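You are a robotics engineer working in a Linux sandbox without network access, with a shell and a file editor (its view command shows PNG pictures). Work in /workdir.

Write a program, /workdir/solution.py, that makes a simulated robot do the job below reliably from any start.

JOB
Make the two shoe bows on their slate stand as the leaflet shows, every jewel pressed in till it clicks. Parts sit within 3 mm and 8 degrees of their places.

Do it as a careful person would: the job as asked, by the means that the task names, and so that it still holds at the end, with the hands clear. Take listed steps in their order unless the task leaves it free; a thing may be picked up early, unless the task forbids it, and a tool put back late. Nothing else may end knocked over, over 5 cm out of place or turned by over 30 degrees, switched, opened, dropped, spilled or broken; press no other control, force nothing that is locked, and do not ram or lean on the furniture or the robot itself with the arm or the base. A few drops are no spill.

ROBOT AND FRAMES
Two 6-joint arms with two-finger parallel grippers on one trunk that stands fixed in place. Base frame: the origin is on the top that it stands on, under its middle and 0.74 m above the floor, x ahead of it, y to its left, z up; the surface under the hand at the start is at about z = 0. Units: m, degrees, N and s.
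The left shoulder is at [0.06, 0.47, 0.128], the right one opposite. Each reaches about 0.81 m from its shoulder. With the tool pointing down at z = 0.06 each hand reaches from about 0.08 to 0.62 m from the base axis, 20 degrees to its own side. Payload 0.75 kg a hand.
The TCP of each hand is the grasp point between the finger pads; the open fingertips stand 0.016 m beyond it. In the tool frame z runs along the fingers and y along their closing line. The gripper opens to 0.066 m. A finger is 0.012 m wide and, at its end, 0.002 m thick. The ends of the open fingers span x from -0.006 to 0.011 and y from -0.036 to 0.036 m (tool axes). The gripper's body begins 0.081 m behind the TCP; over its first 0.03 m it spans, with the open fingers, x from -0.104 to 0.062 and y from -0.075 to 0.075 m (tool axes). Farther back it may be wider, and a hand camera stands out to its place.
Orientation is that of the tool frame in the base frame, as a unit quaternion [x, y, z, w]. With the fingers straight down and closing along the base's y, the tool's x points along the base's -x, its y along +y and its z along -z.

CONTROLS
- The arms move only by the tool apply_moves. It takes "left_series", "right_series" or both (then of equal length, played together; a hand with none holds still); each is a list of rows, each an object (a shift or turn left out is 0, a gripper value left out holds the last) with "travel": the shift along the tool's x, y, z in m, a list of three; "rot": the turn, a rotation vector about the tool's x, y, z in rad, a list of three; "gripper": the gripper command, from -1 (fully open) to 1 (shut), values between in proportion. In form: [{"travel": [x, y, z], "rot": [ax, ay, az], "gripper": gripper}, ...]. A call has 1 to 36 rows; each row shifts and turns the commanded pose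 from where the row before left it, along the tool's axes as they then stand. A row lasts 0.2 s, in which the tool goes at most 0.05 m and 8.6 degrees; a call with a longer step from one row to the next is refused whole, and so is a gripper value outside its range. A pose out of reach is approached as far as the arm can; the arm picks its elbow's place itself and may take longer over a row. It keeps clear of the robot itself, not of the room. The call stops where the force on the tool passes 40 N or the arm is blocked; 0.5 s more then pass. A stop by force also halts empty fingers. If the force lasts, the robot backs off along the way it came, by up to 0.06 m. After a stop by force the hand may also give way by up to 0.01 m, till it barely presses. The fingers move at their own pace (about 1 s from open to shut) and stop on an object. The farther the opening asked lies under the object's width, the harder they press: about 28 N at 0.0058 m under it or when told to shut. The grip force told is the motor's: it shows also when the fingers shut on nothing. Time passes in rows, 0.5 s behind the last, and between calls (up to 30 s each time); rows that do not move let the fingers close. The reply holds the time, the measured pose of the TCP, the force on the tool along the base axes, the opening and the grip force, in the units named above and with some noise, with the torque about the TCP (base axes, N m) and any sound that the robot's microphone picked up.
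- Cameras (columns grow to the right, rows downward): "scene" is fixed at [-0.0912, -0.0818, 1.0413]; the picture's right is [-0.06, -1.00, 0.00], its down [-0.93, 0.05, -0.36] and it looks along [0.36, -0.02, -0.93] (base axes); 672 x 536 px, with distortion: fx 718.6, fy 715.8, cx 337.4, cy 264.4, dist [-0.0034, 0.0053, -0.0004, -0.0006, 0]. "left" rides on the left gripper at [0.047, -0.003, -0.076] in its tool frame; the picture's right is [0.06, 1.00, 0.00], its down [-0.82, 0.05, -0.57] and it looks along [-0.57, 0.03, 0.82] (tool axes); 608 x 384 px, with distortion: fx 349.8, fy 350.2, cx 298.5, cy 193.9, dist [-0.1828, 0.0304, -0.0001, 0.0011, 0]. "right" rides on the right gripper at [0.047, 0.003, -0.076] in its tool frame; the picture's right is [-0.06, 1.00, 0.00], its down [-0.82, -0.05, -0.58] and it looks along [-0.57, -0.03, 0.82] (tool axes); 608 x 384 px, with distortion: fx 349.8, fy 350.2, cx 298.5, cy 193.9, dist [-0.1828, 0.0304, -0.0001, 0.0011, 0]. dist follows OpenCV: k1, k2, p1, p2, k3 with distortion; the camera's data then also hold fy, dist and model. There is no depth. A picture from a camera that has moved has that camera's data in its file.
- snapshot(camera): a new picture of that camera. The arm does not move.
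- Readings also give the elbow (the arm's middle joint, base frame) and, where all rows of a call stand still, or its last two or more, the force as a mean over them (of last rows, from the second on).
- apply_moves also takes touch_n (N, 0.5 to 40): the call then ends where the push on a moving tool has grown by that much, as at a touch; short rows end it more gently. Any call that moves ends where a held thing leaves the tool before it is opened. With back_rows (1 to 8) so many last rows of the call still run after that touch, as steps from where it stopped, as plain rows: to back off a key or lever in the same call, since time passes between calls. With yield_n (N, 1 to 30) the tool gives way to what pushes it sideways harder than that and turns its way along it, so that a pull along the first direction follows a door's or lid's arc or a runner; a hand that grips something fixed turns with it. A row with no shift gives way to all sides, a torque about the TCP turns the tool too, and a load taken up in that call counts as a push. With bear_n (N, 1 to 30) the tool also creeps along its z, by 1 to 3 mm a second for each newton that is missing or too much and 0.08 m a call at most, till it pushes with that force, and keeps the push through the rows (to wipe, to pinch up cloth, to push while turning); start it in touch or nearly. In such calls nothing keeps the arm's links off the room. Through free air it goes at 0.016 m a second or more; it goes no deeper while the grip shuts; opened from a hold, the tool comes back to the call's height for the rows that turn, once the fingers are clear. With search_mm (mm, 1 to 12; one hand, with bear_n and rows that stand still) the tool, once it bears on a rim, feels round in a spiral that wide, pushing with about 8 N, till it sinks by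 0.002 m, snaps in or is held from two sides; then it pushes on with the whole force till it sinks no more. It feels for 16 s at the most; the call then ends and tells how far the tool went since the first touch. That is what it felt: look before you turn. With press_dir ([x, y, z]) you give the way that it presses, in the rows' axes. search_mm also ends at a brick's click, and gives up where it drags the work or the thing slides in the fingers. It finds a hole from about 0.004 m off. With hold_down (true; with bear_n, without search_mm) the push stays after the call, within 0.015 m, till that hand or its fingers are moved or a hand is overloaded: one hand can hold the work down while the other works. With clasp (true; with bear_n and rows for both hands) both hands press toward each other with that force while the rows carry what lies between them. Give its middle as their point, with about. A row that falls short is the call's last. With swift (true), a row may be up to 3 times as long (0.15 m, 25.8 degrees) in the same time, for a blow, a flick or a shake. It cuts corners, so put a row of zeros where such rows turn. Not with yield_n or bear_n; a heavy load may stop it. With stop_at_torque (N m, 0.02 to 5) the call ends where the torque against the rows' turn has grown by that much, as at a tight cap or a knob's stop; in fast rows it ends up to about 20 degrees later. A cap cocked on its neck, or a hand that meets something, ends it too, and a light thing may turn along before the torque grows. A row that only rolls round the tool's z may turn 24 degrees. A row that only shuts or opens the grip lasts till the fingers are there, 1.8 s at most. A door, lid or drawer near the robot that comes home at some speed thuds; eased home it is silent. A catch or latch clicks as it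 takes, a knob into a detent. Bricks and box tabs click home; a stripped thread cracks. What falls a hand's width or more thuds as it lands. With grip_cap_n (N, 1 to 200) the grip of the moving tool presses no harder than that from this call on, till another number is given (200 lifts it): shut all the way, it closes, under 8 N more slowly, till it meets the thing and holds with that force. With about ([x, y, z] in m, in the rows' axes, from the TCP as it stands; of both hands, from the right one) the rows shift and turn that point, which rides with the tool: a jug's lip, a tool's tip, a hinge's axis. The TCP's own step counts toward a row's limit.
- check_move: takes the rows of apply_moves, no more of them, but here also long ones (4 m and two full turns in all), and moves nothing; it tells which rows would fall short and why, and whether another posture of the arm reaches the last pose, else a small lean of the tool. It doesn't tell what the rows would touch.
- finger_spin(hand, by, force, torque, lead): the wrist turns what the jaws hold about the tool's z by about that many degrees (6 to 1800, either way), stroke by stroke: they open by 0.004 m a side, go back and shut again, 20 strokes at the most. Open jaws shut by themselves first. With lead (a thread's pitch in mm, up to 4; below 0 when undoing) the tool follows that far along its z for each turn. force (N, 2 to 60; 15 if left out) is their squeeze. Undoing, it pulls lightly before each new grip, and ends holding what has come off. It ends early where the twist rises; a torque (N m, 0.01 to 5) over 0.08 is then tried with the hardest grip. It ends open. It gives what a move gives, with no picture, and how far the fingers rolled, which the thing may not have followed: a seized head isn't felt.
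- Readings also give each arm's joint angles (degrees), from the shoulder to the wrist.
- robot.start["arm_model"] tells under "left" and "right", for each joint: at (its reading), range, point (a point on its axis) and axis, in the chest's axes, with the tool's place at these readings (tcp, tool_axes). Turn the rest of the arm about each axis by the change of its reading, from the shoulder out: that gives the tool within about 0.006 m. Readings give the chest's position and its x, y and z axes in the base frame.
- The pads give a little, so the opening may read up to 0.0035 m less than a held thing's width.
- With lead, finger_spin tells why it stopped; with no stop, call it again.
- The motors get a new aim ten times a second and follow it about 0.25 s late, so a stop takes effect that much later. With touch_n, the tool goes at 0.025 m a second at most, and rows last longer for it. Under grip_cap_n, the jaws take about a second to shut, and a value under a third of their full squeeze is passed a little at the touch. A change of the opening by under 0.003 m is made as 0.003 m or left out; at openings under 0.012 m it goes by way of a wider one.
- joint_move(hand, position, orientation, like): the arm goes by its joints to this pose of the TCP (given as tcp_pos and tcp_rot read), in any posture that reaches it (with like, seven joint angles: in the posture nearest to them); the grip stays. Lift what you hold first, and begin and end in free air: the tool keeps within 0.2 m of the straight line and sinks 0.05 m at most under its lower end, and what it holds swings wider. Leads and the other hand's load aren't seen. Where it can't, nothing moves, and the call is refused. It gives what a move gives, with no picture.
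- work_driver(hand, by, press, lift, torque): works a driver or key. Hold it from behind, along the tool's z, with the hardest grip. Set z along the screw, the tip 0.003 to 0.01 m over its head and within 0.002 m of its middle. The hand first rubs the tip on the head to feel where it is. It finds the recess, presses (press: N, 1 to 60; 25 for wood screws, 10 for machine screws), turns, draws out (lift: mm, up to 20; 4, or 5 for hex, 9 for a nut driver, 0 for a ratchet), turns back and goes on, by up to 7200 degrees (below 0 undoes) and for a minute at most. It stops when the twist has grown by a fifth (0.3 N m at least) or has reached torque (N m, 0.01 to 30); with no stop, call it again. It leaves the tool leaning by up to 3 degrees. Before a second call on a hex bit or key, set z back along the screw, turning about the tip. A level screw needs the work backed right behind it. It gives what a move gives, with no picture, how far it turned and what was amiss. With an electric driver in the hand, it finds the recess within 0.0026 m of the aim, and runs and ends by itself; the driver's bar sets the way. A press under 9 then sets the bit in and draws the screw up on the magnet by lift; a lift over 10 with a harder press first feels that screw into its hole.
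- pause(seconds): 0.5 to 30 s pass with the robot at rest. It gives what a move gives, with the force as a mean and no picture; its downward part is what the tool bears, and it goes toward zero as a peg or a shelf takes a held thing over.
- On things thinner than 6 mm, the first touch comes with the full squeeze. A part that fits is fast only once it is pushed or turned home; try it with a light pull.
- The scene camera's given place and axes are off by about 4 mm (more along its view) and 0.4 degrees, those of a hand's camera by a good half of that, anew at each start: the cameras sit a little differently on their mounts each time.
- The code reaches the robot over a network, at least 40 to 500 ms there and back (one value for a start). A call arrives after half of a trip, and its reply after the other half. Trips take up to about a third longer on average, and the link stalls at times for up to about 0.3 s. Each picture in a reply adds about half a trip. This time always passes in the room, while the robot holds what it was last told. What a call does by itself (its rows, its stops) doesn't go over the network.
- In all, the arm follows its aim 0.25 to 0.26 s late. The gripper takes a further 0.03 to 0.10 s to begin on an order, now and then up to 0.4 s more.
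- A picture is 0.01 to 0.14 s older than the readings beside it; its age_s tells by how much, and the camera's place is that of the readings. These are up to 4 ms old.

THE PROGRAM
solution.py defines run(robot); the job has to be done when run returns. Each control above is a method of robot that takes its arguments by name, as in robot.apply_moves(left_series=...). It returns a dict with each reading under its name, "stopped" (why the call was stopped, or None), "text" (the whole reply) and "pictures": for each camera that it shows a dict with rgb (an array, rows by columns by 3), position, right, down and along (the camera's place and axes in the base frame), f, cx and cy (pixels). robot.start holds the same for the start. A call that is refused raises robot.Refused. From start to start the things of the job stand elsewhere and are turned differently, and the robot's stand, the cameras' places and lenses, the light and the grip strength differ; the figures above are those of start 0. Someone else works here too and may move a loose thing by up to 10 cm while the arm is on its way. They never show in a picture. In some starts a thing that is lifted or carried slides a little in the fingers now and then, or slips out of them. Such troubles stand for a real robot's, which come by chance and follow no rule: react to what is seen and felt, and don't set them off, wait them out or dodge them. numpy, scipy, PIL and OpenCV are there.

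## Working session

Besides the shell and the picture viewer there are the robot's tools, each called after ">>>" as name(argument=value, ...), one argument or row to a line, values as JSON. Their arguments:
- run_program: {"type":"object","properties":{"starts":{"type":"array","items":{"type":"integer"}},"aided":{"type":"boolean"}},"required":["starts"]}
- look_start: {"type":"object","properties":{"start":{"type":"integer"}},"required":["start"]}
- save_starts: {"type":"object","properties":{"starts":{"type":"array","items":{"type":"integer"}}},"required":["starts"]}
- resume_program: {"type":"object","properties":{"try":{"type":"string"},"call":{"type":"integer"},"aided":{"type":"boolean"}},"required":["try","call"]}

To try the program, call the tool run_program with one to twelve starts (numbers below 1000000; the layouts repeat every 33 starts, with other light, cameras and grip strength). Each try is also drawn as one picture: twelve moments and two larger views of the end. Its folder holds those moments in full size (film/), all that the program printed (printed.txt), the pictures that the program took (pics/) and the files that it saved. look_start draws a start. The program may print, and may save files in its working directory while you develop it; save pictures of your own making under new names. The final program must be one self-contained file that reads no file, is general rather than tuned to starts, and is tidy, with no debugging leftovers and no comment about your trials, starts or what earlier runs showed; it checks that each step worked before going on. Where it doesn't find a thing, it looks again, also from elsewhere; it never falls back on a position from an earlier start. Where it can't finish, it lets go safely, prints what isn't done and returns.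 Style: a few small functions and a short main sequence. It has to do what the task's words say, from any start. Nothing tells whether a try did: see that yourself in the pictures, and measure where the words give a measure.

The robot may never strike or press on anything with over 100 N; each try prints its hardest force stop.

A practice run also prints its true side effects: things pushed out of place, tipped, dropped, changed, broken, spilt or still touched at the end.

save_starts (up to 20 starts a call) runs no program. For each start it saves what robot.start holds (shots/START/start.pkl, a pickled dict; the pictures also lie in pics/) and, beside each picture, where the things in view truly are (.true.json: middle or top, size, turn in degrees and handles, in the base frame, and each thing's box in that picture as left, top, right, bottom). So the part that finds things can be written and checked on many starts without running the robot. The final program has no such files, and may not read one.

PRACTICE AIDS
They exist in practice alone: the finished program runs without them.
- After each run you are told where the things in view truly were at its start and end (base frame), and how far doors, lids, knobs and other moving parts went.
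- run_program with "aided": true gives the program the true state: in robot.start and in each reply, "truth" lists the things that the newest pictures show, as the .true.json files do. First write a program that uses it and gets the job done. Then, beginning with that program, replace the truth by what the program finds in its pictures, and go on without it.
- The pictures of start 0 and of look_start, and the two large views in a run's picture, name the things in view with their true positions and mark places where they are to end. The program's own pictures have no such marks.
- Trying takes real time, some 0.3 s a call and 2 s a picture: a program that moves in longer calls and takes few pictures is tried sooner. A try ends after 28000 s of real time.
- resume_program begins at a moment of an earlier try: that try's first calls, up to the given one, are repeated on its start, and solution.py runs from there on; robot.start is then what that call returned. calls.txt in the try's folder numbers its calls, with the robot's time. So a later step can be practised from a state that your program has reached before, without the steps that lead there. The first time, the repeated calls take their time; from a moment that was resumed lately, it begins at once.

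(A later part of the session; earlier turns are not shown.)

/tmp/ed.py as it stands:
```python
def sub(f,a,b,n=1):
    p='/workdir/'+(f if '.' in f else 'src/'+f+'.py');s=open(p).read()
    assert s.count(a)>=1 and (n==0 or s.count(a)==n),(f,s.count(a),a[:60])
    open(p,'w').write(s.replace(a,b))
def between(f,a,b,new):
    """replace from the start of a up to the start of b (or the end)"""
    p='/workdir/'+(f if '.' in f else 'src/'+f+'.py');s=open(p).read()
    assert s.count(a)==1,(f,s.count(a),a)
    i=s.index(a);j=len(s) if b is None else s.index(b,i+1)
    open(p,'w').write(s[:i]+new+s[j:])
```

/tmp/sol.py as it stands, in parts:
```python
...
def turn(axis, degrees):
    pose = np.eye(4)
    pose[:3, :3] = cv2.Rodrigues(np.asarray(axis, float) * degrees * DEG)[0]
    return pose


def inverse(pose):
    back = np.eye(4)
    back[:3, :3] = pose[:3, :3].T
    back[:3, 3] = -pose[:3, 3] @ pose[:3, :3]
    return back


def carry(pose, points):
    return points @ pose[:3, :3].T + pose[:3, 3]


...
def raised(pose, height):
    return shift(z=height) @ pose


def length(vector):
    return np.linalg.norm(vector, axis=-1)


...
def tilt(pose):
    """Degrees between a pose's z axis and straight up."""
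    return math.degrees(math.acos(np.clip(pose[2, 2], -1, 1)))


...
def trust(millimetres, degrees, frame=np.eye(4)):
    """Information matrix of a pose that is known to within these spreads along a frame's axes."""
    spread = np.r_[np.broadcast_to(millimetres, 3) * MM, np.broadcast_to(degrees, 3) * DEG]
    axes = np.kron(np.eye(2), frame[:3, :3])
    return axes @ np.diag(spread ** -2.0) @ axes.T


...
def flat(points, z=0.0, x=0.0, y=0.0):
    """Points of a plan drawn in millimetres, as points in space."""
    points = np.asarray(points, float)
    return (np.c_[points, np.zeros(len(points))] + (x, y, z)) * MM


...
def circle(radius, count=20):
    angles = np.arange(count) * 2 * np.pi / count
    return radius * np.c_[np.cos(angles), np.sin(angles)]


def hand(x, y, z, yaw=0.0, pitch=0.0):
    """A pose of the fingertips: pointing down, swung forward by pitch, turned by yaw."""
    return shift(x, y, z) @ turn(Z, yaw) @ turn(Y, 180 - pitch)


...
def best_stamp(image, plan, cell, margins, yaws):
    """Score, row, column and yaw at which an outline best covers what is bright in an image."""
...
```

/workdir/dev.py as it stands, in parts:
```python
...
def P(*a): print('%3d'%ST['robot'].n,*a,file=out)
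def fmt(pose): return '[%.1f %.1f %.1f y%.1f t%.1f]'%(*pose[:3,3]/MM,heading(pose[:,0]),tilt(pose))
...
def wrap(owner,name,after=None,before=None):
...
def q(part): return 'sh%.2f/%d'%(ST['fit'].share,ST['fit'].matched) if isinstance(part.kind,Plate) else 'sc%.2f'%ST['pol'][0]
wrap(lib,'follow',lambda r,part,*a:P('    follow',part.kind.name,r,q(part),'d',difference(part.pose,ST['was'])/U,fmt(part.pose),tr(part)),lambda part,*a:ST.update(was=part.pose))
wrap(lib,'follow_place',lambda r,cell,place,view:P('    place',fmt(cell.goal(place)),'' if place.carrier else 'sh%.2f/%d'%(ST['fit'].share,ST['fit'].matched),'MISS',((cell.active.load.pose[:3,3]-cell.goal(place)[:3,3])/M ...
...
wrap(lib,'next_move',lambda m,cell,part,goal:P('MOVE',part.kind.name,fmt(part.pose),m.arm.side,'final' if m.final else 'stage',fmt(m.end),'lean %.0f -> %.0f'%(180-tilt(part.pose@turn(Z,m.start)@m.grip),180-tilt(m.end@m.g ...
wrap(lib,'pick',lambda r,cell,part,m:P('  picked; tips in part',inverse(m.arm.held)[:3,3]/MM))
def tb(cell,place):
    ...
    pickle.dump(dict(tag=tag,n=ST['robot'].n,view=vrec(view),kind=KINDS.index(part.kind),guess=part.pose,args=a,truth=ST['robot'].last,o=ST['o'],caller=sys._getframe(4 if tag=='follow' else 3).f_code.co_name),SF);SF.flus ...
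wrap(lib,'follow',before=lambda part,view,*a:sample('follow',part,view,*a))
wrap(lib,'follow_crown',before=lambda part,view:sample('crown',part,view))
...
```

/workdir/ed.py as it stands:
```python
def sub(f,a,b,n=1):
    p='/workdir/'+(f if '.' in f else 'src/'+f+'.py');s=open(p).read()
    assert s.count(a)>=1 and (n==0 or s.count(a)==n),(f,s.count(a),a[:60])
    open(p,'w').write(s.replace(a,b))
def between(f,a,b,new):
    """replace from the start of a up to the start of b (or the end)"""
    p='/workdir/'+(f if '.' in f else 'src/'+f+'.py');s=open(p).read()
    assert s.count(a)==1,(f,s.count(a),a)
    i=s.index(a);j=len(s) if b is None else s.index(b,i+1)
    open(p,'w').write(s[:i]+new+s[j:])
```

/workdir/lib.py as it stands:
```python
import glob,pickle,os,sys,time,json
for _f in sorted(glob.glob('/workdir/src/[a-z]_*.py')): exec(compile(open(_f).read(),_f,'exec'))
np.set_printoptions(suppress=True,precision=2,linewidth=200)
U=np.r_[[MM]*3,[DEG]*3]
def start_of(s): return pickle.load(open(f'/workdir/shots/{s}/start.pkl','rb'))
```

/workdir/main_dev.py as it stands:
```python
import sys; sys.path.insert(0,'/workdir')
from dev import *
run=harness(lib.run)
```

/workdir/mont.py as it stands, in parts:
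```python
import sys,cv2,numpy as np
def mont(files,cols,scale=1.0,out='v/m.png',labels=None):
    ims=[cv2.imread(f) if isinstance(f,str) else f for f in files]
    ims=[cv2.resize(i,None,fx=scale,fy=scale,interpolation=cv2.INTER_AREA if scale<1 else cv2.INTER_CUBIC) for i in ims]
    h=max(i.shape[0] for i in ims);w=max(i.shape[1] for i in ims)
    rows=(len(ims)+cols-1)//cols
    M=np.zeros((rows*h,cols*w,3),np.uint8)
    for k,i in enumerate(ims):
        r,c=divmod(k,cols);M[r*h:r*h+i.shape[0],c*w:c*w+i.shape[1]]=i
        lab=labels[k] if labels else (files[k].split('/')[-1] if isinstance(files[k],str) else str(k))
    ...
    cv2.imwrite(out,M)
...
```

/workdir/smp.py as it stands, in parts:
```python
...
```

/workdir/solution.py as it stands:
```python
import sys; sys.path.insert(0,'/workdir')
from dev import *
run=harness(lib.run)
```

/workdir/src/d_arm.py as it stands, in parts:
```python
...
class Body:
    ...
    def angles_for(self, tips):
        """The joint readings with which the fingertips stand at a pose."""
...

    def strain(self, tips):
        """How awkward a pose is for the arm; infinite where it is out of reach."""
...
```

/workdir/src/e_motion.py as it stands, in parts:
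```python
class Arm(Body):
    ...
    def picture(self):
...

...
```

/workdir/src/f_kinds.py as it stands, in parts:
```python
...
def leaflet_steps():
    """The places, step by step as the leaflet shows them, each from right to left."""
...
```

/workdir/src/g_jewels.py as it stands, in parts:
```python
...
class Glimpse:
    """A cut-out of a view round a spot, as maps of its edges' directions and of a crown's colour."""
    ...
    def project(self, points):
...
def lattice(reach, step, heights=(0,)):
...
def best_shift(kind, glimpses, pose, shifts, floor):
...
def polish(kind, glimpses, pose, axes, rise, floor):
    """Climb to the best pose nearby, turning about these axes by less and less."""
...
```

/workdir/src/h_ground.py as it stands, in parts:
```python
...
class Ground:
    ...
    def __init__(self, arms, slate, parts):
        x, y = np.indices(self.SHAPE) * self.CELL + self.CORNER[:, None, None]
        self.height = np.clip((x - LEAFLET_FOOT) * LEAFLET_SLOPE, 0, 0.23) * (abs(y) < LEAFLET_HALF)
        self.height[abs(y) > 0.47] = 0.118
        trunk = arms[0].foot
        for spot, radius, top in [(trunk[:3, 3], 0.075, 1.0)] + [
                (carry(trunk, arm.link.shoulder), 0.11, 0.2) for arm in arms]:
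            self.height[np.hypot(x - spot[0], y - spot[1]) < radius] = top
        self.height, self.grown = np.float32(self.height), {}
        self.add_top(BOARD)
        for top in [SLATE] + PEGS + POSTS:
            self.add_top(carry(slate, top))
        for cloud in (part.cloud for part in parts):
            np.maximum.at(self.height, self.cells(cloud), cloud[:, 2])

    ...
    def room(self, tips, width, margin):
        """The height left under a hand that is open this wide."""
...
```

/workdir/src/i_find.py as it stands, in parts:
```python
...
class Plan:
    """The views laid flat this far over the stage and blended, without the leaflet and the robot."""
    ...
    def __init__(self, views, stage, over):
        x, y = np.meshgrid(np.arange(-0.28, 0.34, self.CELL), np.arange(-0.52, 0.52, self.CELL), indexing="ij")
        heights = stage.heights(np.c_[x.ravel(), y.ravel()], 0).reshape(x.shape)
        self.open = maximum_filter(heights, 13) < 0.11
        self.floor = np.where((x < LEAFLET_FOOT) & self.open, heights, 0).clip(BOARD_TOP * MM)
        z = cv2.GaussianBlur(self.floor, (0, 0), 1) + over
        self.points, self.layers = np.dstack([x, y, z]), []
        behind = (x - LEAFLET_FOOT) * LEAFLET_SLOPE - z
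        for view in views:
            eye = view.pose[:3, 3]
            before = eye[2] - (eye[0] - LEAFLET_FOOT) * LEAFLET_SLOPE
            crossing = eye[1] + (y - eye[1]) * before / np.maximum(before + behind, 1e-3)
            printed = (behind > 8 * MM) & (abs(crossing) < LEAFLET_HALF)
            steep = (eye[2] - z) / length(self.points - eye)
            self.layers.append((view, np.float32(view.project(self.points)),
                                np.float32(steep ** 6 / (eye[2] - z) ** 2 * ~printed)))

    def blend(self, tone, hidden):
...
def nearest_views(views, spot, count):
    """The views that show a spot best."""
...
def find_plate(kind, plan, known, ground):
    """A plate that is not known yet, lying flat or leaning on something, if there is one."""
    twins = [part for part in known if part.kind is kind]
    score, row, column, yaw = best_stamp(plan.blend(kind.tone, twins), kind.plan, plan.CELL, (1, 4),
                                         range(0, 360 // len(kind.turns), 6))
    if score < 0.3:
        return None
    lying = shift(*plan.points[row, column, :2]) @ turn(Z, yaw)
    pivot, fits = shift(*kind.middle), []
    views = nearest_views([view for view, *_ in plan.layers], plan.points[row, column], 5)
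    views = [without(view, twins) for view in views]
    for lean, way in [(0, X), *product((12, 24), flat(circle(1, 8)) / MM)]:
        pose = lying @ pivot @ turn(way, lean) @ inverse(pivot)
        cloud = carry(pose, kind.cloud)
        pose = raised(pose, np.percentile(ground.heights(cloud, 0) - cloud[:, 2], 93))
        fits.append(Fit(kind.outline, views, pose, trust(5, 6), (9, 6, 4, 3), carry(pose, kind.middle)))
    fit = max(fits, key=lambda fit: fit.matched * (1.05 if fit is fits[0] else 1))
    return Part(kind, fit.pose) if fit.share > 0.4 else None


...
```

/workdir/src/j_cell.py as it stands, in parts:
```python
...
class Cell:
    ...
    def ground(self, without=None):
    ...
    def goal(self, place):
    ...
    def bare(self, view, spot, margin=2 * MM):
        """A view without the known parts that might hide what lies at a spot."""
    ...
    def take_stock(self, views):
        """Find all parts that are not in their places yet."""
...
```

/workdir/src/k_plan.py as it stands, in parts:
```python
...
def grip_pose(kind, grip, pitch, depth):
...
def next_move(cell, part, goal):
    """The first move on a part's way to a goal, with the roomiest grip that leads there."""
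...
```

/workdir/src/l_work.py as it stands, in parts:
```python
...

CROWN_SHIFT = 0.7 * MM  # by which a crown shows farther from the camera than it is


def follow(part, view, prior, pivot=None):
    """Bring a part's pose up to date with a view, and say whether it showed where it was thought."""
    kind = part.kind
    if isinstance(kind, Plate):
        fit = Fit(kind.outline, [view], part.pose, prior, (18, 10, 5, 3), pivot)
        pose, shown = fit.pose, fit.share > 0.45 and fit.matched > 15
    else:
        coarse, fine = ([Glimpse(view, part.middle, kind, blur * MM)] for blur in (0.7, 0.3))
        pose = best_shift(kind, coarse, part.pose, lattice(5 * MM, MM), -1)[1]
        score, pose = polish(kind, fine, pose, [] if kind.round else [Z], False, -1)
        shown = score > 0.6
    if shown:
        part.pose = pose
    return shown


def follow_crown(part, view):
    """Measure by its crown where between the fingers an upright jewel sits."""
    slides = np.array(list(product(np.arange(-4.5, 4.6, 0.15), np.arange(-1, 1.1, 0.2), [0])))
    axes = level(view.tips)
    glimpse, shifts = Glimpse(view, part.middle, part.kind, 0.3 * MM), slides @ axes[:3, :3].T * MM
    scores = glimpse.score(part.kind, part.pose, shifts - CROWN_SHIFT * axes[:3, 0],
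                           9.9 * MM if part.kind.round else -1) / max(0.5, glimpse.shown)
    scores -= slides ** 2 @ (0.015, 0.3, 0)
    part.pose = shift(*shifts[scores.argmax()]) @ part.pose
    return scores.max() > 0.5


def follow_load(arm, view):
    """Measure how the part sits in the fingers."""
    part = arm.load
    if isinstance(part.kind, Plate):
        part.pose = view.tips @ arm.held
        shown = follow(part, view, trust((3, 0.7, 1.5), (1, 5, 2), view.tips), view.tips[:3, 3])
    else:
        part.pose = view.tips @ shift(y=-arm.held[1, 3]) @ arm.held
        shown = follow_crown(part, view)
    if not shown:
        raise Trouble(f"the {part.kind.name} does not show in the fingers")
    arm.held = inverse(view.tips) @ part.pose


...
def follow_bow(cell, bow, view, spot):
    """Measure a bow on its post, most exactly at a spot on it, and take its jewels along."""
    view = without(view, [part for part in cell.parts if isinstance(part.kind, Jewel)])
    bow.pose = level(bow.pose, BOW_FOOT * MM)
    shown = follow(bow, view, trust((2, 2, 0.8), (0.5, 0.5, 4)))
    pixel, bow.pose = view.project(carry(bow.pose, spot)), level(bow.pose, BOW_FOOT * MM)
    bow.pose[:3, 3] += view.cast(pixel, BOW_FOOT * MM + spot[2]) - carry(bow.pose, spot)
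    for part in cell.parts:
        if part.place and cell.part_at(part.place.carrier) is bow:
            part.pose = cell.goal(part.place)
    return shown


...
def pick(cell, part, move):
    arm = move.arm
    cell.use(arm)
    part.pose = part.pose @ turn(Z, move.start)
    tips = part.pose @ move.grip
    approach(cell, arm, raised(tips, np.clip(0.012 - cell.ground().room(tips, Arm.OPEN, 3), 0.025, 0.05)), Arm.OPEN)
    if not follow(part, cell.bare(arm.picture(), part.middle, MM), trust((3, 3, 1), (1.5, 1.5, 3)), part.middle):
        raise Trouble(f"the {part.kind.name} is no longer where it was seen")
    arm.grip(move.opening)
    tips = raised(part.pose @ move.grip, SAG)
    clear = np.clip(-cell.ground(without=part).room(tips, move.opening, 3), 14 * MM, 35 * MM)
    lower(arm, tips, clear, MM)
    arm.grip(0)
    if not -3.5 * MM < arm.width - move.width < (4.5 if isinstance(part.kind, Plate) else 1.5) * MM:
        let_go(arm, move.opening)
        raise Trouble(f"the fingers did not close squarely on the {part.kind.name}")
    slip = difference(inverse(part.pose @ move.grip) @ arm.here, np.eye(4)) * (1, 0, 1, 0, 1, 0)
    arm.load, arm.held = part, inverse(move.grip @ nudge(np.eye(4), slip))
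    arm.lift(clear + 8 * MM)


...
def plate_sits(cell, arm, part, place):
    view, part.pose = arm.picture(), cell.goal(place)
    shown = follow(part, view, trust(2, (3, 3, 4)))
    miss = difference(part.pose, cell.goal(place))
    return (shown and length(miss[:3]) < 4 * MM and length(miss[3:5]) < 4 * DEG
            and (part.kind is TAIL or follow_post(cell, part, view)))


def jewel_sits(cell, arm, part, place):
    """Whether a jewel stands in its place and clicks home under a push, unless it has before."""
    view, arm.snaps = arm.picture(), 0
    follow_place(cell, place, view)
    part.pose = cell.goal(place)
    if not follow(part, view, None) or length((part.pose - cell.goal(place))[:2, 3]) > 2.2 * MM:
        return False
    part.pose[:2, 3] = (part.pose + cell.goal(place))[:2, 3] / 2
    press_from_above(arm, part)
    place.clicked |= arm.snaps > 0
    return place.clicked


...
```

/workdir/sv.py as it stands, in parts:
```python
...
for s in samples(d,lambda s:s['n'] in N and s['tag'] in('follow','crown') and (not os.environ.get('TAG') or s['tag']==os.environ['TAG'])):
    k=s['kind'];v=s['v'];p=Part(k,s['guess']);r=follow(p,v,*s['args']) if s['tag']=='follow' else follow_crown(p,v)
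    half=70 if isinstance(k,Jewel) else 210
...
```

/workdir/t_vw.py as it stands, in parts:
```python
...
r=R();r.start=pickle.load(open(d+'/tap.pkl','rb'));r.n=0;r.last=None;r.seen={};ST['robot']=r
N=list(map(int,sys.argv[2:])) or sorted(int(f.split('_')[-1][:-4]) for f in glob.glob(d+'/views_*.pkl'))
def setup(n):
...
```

```bash
cd /workdir && python3 - <<'P'
from ed import *
between('l_work','def follow(part','def follow_crown','''def follow_plate(part, view, prior, pivot=None):
    """Bring a plate's pose up to date with a view, and say whether it showed where it was thought."""
    fit = Fit(part.kind.outline, [view], part.pose, prior, (18, 10, 5, 3), pivot)
    shown = fit.share > 0.45 and fit.matched > 15
    part.pose = fit.pose if shown else part.pose
    return shown


def follow_jewel(part, view):
    """Score how well a jewel shows in a view, and bring its pose up to date if it shows plainly."""
    kind = part.kind
    coarse, fine = ([Glimpse(view, part.middle, kind, blur * MM)] for blur in (0.7, 0.3))
    pose = best_shift(kind, coarse, part.pose, lattice(5 * MM, MM), -1)[1]
    score, pose = polish(kind, fine, pose, [] if kind.round else [Z], False, -1)
    part.pose = pose if score > PLAIN else part.pose
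    return score


def still_there(part, view):
    """Measure a loose part anew. A jewel's mirror side may show only faintly on the paper."""
    if isinstance(part.kind, Jewel):
        return follow_jewel(part, view) > FAINT
    return follow_plate(part, view, trust((3, 3, 1), (1.5, 1.5, 3)), part.middle)


''')
sub('l_work','''camera than it is
''','''camera than it is
FAINT, PLAIN = 0.1, 0.6  # scores of a jewel's match in one view
''')
sub('l_work','shown = follow(part, view, trust((3, 0.7','shown = follow_plate(part, view, trust((3, 0.7')
sub('l_work','shown = follow(bow,','shown = follow_plate(bow,')
sub('l_work','if not follow(part, cell.bare(arm.picture(), part.middle, MM), trust((3, 3, 1), (1.5, 1.5, 3)), part.middle):','if not still_there(part, cell.bare(arm.picture(), part.middle, MM)):')
sub('l_work','shown = follow(part, view, trust(2,','shown = follow_plate(part, view, trust(2,')
sub('l_work','if not follow(part, view, None) or','if follow_jewel(part, view) < PLAIN or')
sub('dev.py',"wrap(lib,'follow',lambda r,part,*a:P('    follow',part.kind.name,r,","for nm in ('follow_plate','follow_jewel'): wrap(lib,nm,lambda r,part,*a:P('    follow',part.kind.name,r if isinstance(part.kind,Plate) else r>.6,")
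sub('dev.py',"wrap(lib,'follow',before=","for nm in ('follow_plate','follow_jewel'): wrap(lib,nm,before=")
sub('sv.py',"r=follow(p,v,*s['args']) if","r=(follow_plate if isinstance(k,Plate) else follow_jewel)(p,v,*s['args']) if")
P
grep -n "follow(" src/*.py; cat > t_18.py <<'P'
from t_vw import *
cell,V=setup(N[0]);cell.close_ups=lambda s:V;cell.take_stock(V)
steps=leaflet_steps()
for p in cell.parts:
    if p.kind is TAIL and not p.place:
        print(fmt(p.pose))
        for pl in steps[0]:
            try:
                m=lib.next_move(cell,p,cell.goal(pl));print(m.arm.side,m.final,fmt(m.end),'lean',180-tilt(p.pose@turn(Z,m.start)@m.grip),m.arm.strain(p.pose@turn(Z,m.start)@m.grip),m.opening)
            except Trouble as e: print(e)
P
python3 t_18.py runs/022_start18 178
```

```text
(no output)
```

```bash
cd /workdir && cat > t_18.py <<'P'
from t_vw import *
import lib
for n in N:
  cell,V=setup(n);cell.close_ups=lambda s:V;cell.parts=[p for p in cell.parts if p.place]
  plan=Plan(V,cell.ground(),10*MM)
  im=plan.blend(TAIL.tone,[p for p in cell.parts]);b=best_stamp(im,TAIL.plan,plan.CELL,(1,4),range(0,360,6));print(n,b,plan.points[b[1],b[2]])
  F=lib.Fit
  class G(F):
    def __init__(s,*a): F.__init__(s,*a);print('%.2f/%d'%(s.share,s.matched),end=' ')
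  lib.Fit=G
  p=find_plate(TAIL,plan,cell.parts,cell.ground());lib.Fit=F
  print(p and fmt(p.pose),[ (t['centre']-ST['o'],t['yaw'],t['tilt']) for t in r.last if 'tail' in t['name']])
P
python3 t_18.py runs/022_start18 178 224 270
```

```text
178 (np.float32(0.28089896), np.int64(74), np.int64(142), 330) [-0.13 -0.24  0.02]
None [(array([-0.  , -0.08,  0.03]), -90.0, 0), (array([-0.15, -0.27,  0.01]), 146.0, 180)]
224 (np.float32(0.21786122), np.int64(74), np.int64(141), 330) [-0.13 -0.24  0.02]
None [(array([-0.  , -0.08,  0.03]), -90.0, 0), (array([-0.15, -0.27,  0.01]), 146.0, 180)]
270 (np.float32(0.36653522), np.int64(75), np.int64(141), 330) [-0.13 -0.24  0.02]
0.92/211 0.93/212 0.90/206 0.90/207 0.90/207 0.90/206 0.93/213 0.93/214 0.93/214 0.88/205 0.86/197 0.84/189 0.89/205 0.89/205 0.88/205 0.89/207 0.90/207 [-135.2 -246.3 0.3 y-33.6 t1.6] [(array([-0.  , -0.08,  0.03]), -90.0, 0), (array([-0.15, -0.27,  0.01]), 146.0, 180)]
```

```bash
cd /workdir && cat > t_19.py <<'P'
from t_vw import *
from mont import mont
cell,V=setup(N[0]);ims=[]
for spot in ([-.148,-.266,.009],[-.005,-.083,.031]):
  for v in nearest_views(V,np.array(spot),3):
    c=v.project(np.array(spot));z=3
    M=np.array([[z,0,(70-c[0])*z],[0,z,(70-c[1])*z]],float)
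    ims.append(cv2.warpAffine(v.rgb[...,::-1],M,(420,420),flags=cv2.INTER_CUBIC))
mont(ims,3,.8,'/workdir/v/m.png',['']*6)
P
python3 t_19.py runs/022_start18 178
```

```text
(no output)
```

View /workdir/v/m.png

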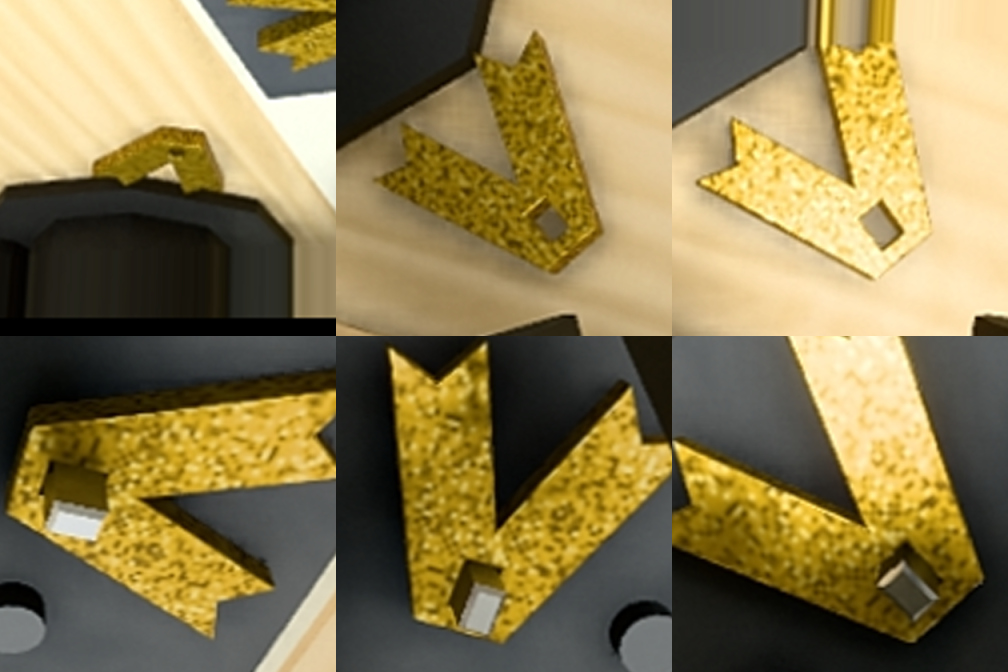

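```bash
cd /workdir && python3 - <<'P'
from ed import *
sub('i_find','if score < 0.3:','if score < 0.15:')
sub('i_find','if fit.share > 0.4 else None','if fit.share > max(0.4, 0.8 - score) else None')
sub('dev.py',"wrap(lib,'pick',lambda r,cell,part,m:P('  picked","wrap(lib.Cell,'way',lambda r,cell,arm,goal,g:arm.load and P('  carry at %.0f'%(min(e[2,3] for e in r)/MM),'max %.0f'%(max(e[2,3] for e in r)/MM)))\nwrap(lib,'pick',lambda r,cell,part,m:P('  picked")
P
cat > t_18.py <<'P'
from t_vw import *
for n in N:
  cell,V=setup(n);cell.close_ups=lambda s:V;cell.take_stock(V)
  steps=leaflet_steps()
  for p in cell.parts:
    if p.kind is TAIL and not p.place:
        print(fmt(p.pose))
        for pl in steps[0][1:]:
            try:
                m=lib.next_move(cell,p,cell.goal(pl));tips=p.pose@turn(Z,m.start)@m.grip;print(m.arm.side,m.final,fmt(m.end),'lean',180-tilt(tips),m.arm.strain(tips),m.opening)
                a=m.arm;a.read=a.link.pose(a.angles_for(raised(tips,.022)));a.load=p;a.held=inverse(m.grip);a.width=.022
                print([e[2,3] for e in cell.way(a,raised(m.end@m.grip,.04),cell.ground(without=p))])
            except Trouble as e: print(e)
P
python3 t_18.py runs/022_start18 178 224 96
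```

```text
[-134.6 -246.7 1.2 y-33.1 t5.5]
no way is seen to bring the tail to its place
[-135.0 -246.2 0.9 y-33.3 t5.1]
no way is seen to bring the tail to its place
[-45.7 308.2 10.2 y175.2 t1.0]
left True [17.4 82.9 22.0 y-90.0 t0.0] lean 0.9902349943327806 0.006348381276157447 0.0375
[np.float64(0.07), np.float64(0.07)]
[-135.0 -246.2 0.9 y-33.6 t1.7]
no way is seen to bring the tail to its place
```

```bash
cd /workdir && cat > t_20.py <<'P'
from t_vw import *
cell,V=setup(N[0]);a=cell.arms[0];sh=carry(a.foot,a.link.shoulder);print(sh,a.link.upper,a.link.fore,a.link.palm)
for rr in (.12,.135,.15,.17,.2,.23,.26):
    print(rr,[(p,)+tuple(a.angles_for(hand(sh[0]+rr*.7,sh[1]+rr*.7,0.002,45,p)).round().astype(int)[[1,2,4]].tolist()) for p in range(0,-70,-10)])
cell.close_ups=lambda s:V;cell.take_stock(V)
p=[p for p in cell.parts if p.kind is TAIL and not p.place][0];g=cell.ground(without=p)
for gi in (0,2):
  for pi in list(range(0,13,2))+list(range(60,72,2)):
    t=p.pose@grip_pose(TAIL,gi,pi,3);print(gi,pi*5,'r %.3f'%length((t[:3,3]-sh)[:2]),a.angles_for(t).round(),'%.3f'%g.room(t,.03,0)) if abs(a.angles_for(t)[4])<135 and pi*5 in (20,30,40,50,60,300,310,320,330,340) else 0
P
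python3 t_20.py runs/022_start18 178
```

```text
[-0.22 -0.37  0.13] 0.3058923176544321 0.30008728730154494 0.19972345881242892
0.12 [(0, -15, 148, 48), (-10, -5, 142, 55), (-20, 4, 136, 62), (-30, 12, 131, 69), (-40, 21, 125, 76), (-50, 29, 120, 83), (-60, 37, 115, 90)]
0.135 [(0, -11, 146, 47), (-10, -2, 140, 54), (-20, 6, 133, 62), (-30, 15, 128, 69), (-40, 23, 122, 77), (-50, 31, 117, 84), (-60, 38, 112, 91)]
0.15 [(0, -8, 143, 46), (-10, 0, 137, 54), (-20, 9, 130, 62), (-30, 17, 124, 70), (-40, 25, 119, 78), (-50, 32, 113, 86), (-60, 40, 108, 93)]
0.17 [(0, -4, 140, 46), (-10, 4, 133, 55), (-20, 12, 126, 63), (-30, 19, 120, 72), (-40, 27, 114, 80), (-50, 35, 109, 88), (-60, 42, 104, 96)]
0.2 [(0, 2, 134, 45), (-10, 9, 127, 55), (-20, 16, 120, 65), (-30, 24, 114, 74), (-40, 31, 107, 83), (-50, 38, 102, 92), (-60, 45, 96, 100)]
0.23 [(0, 7, 128, 46), (-10, 14, 121, 57), (-20, 21, 114, 67), (-30, 28, 107, 77), (-40, 35, 100, 86), (-50, 42, 94, 95), (-60, 49, 88, 104)]
0.26 [(0, 12, 122, 47), (-10, 18, 115, 59), (-20, 25, 107, 69), (-30, 32, 100, 80), (-40, 39, 93, 90), (-50, 46, 86, 99), (-60, 53, 80, 108)]
0 20 r 0.122 [ 37. -31. 156.  12.  43. -50.] -0.194
0 30 r 0.122 [ 15. -36. 161.  31.  46. -84.] -0.195
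0 40 r 0.122 [ -13.  -31.  164.   45.   57. -122.] -0.196
0 50 r 0.122 [ -37.  -14.  165.   49.   63. -153.] -0.197
0 60 r 0.122 [ -51.    9.  164.   48.   62. -176.] -0.205
0 300 r 0.121 [ 68.  38. 116. -13.  92.  -0.] -0.188
0 310 r 0.121 [ 67.  30. 120. -13.  85.  -1.] -0.189
0 320 r 0.121 [ 66.  22. 125. -12.  78.  -3.] -0.189
0 330 r 0.121 [ 65.  13. 130. -12.  72.  -4.] -0.190
0 340 r 0.121 [ 64.   5. 135. -11.  65.  -7.] -0.191
2 20 r 0.120 [ 94. -23. 155. -28.  48.  80.] -0.195
2 30 r 0.120 [113. -22. 159. -41.  52. 107.] -0.196
2 40 r 0.120 [133. -15. 162. -48.  59. 134.] -0.197
2 50 r 0.120 [150.   1. 162. -50.  62. 157.] -0.198
2 60 r 0.120 [162.  19. 161. -49.  62. 174.] -0.216
2 300 r 0.119 [ 49.  36. 116.  10.  89.  13.] -0.189
2 310 r 0.119 [ 50.  28. 121.   9.  83.  15.] -0.190
2 320 r 0.119 [ 52.  20. 125.   8.  76.  17.] -0.190
2 330 r 0.119 [ 55.  12. 130.   6.  70.  20.] -0.191
2 340 r 0.119 [ 59.   4. 135.   4.  63.  25.] -0.192
```

```bash
cd /workdir && cat > t_21.py <<'P'
from t_vw import *
from mont import mont
cell,V=setup(N[0]);a=cell.arms[0];sh=carry(a.foot,a.link.shoulder);ims=[]
spot=np.array([sh[0]+.05,sh[1]+.05,.02])
for v in nearest_views(V,spot,4):
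    im=np.uint8(255*(v.rgb[...,::-1]/255.)**.5).copy()
    for rad,z,col in((102,0,(0,0,255)),(102,20,(0,255,0)),(70,20,(255,0,0)),(70,70,(0,255,255))):
        for p in v.project(flat(circle(rad,80),z)+(sh[0],sh[1],0)): cv2.circle(im,tuple(np.int32(p.clip(-99,9999))),1,col,-1)
    ims.append(im)
mont(ims,2,.8,'/workdir/v/m.png',['']*4)
P
python3 t_21.py runs/022_start18 178
```

```text
(no output)
```

View /workdir/v/m.png

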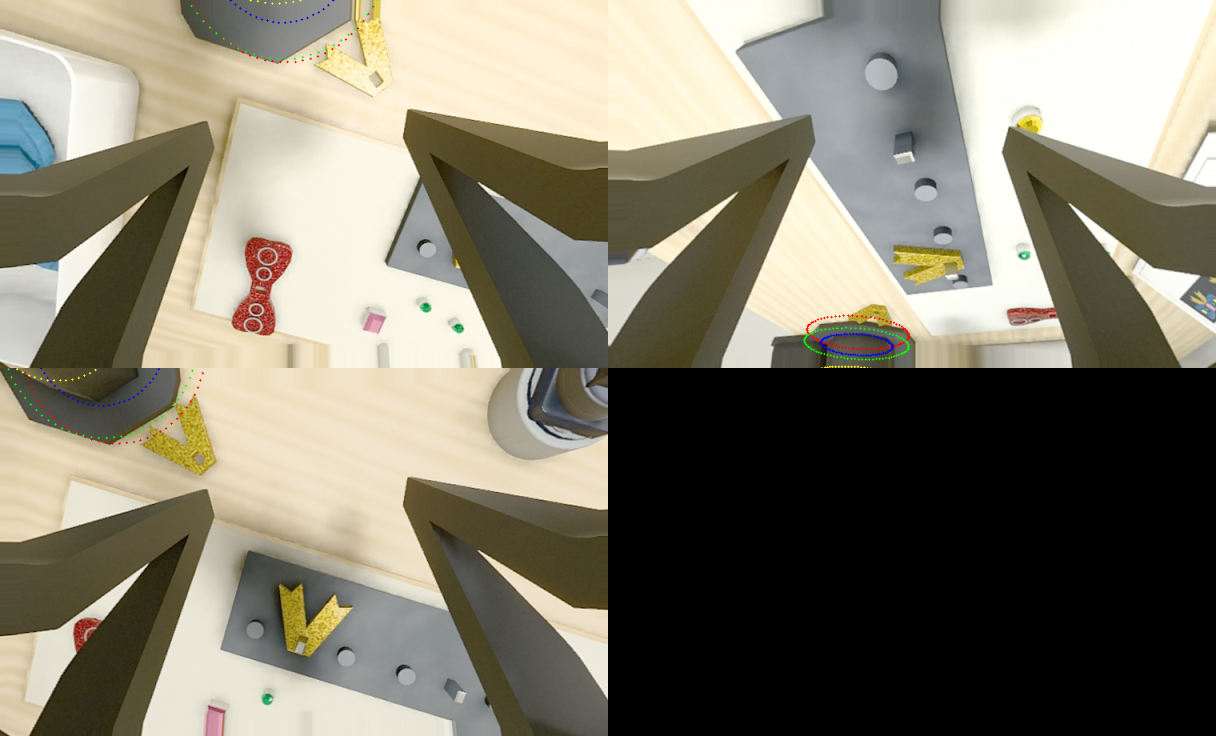

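```bash
cd /workdir && python3 - <<'P'
from ed import *
between('h_ground',"        trunk = arms[0].foot","        self.height, self.grown",'''        shoulders = [carry(arm.foot, arm.link.shoulder) for arm in arms]
        for spots, radius, top in (shoulders, 0.102, 0.02), (shoulders, 0.088, 0.2), ([arms[0].foot[:3, 3]], 0.075, 1):
            for spot in spots:
                self.height[np.hypot(x - spot[0], y - spot[1]) < radius] = top
''')
sub('i_find','maximum_filter(heights, 13) < 0.11','maximum_filter(heights, 21) < 0.11')
P
python3 t_18.py runs/022_start18 178 224 96; cp main_dev.py solution.py
```

```text
[-134.6 -246.7 1.2 y-33.2 t5.5]
right False [-148.3 -99.6 0.0 y-30.0 t0.0] lean 34.4752303715689 0.03867536312148265 0.0375
[np.float64(0.20000000000000007), np.float64(0.2)]
[-135.1 -246.2 0.8 y-33.0 t5.0]
right False [-148.3 -99.6 0.0 y-30.0 t0.0] lean 34.231348271599984 0.036742926070245284 0.0375
[np.float64(0.20000000000000004), np.float64(0.2)]
[-45.7 308.2 10.2 y175.2 t1.0]
left True [17.4 82.9 22.0 y-90.0 t0.0] lean 0.9902349943327806 0.006348381276157447 0.0375
[np.float64(0.07), np.float64(0.07)]
[-135.1 -246.2 1.0 y-33.7 t2.6]
right False [-148.3 -99.6 0.0 y-30.0 t0.0] lean 31.09358917829141 0.021465807815876124 0.0375
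[np.float64(0.20000000000000004), np.float64(0.2)]
```

```bash
cd /workdir && sed -i 's/(shoulders, 0.088, 0.2)/(shoulders, 0.08, 0.2)/' src/h_ground.py && sed -i 's/maximum_filter(heights, 21) < 0.11/maximum_filter(heights, 29) < 0.11/' src/i_find.py && python3 t_18.py runs/022_start18 178 224 96
```

```text
[-134.6 -246.7 1.2 y-33.1 t5.5]
right True [17.6 83.0 22.0 y-90.0 t0.0] lean 26.196201033714345 0.04590985042974842 0.0375
[np.float64(0.08000000000000002), np.float64(0.08000000000000002)]
[-135.0 -246.2 0.9 y-33.3 t5.1]
right True [17.5 82.9 22.0 y-90.0 t0.0] lean 26.344448949735863 0.045601807235135634 0.0375
[np.float64(0.08000000000000002), np.float64(0.08000000000000002)]
[-45.7 308.2 10.2 y175.2 t1.0]
left True [17.4 82.9 22.0 y-90.0 t0.0] lean 0.9902349943327806 0.006348381276157447 0.0375
[np.float64(0.07), np.float64(0.07)]
[-135.1 -246.2 1.0 y-33.7 t2.6]
right True [17.4 82.9 22.0 y-90.0 t0.0] lean 27.41364380659374 0.0814288997111821 0.0375
[np.float64(0.12000000000000002), np.float64(0.12000000000000002)]
```

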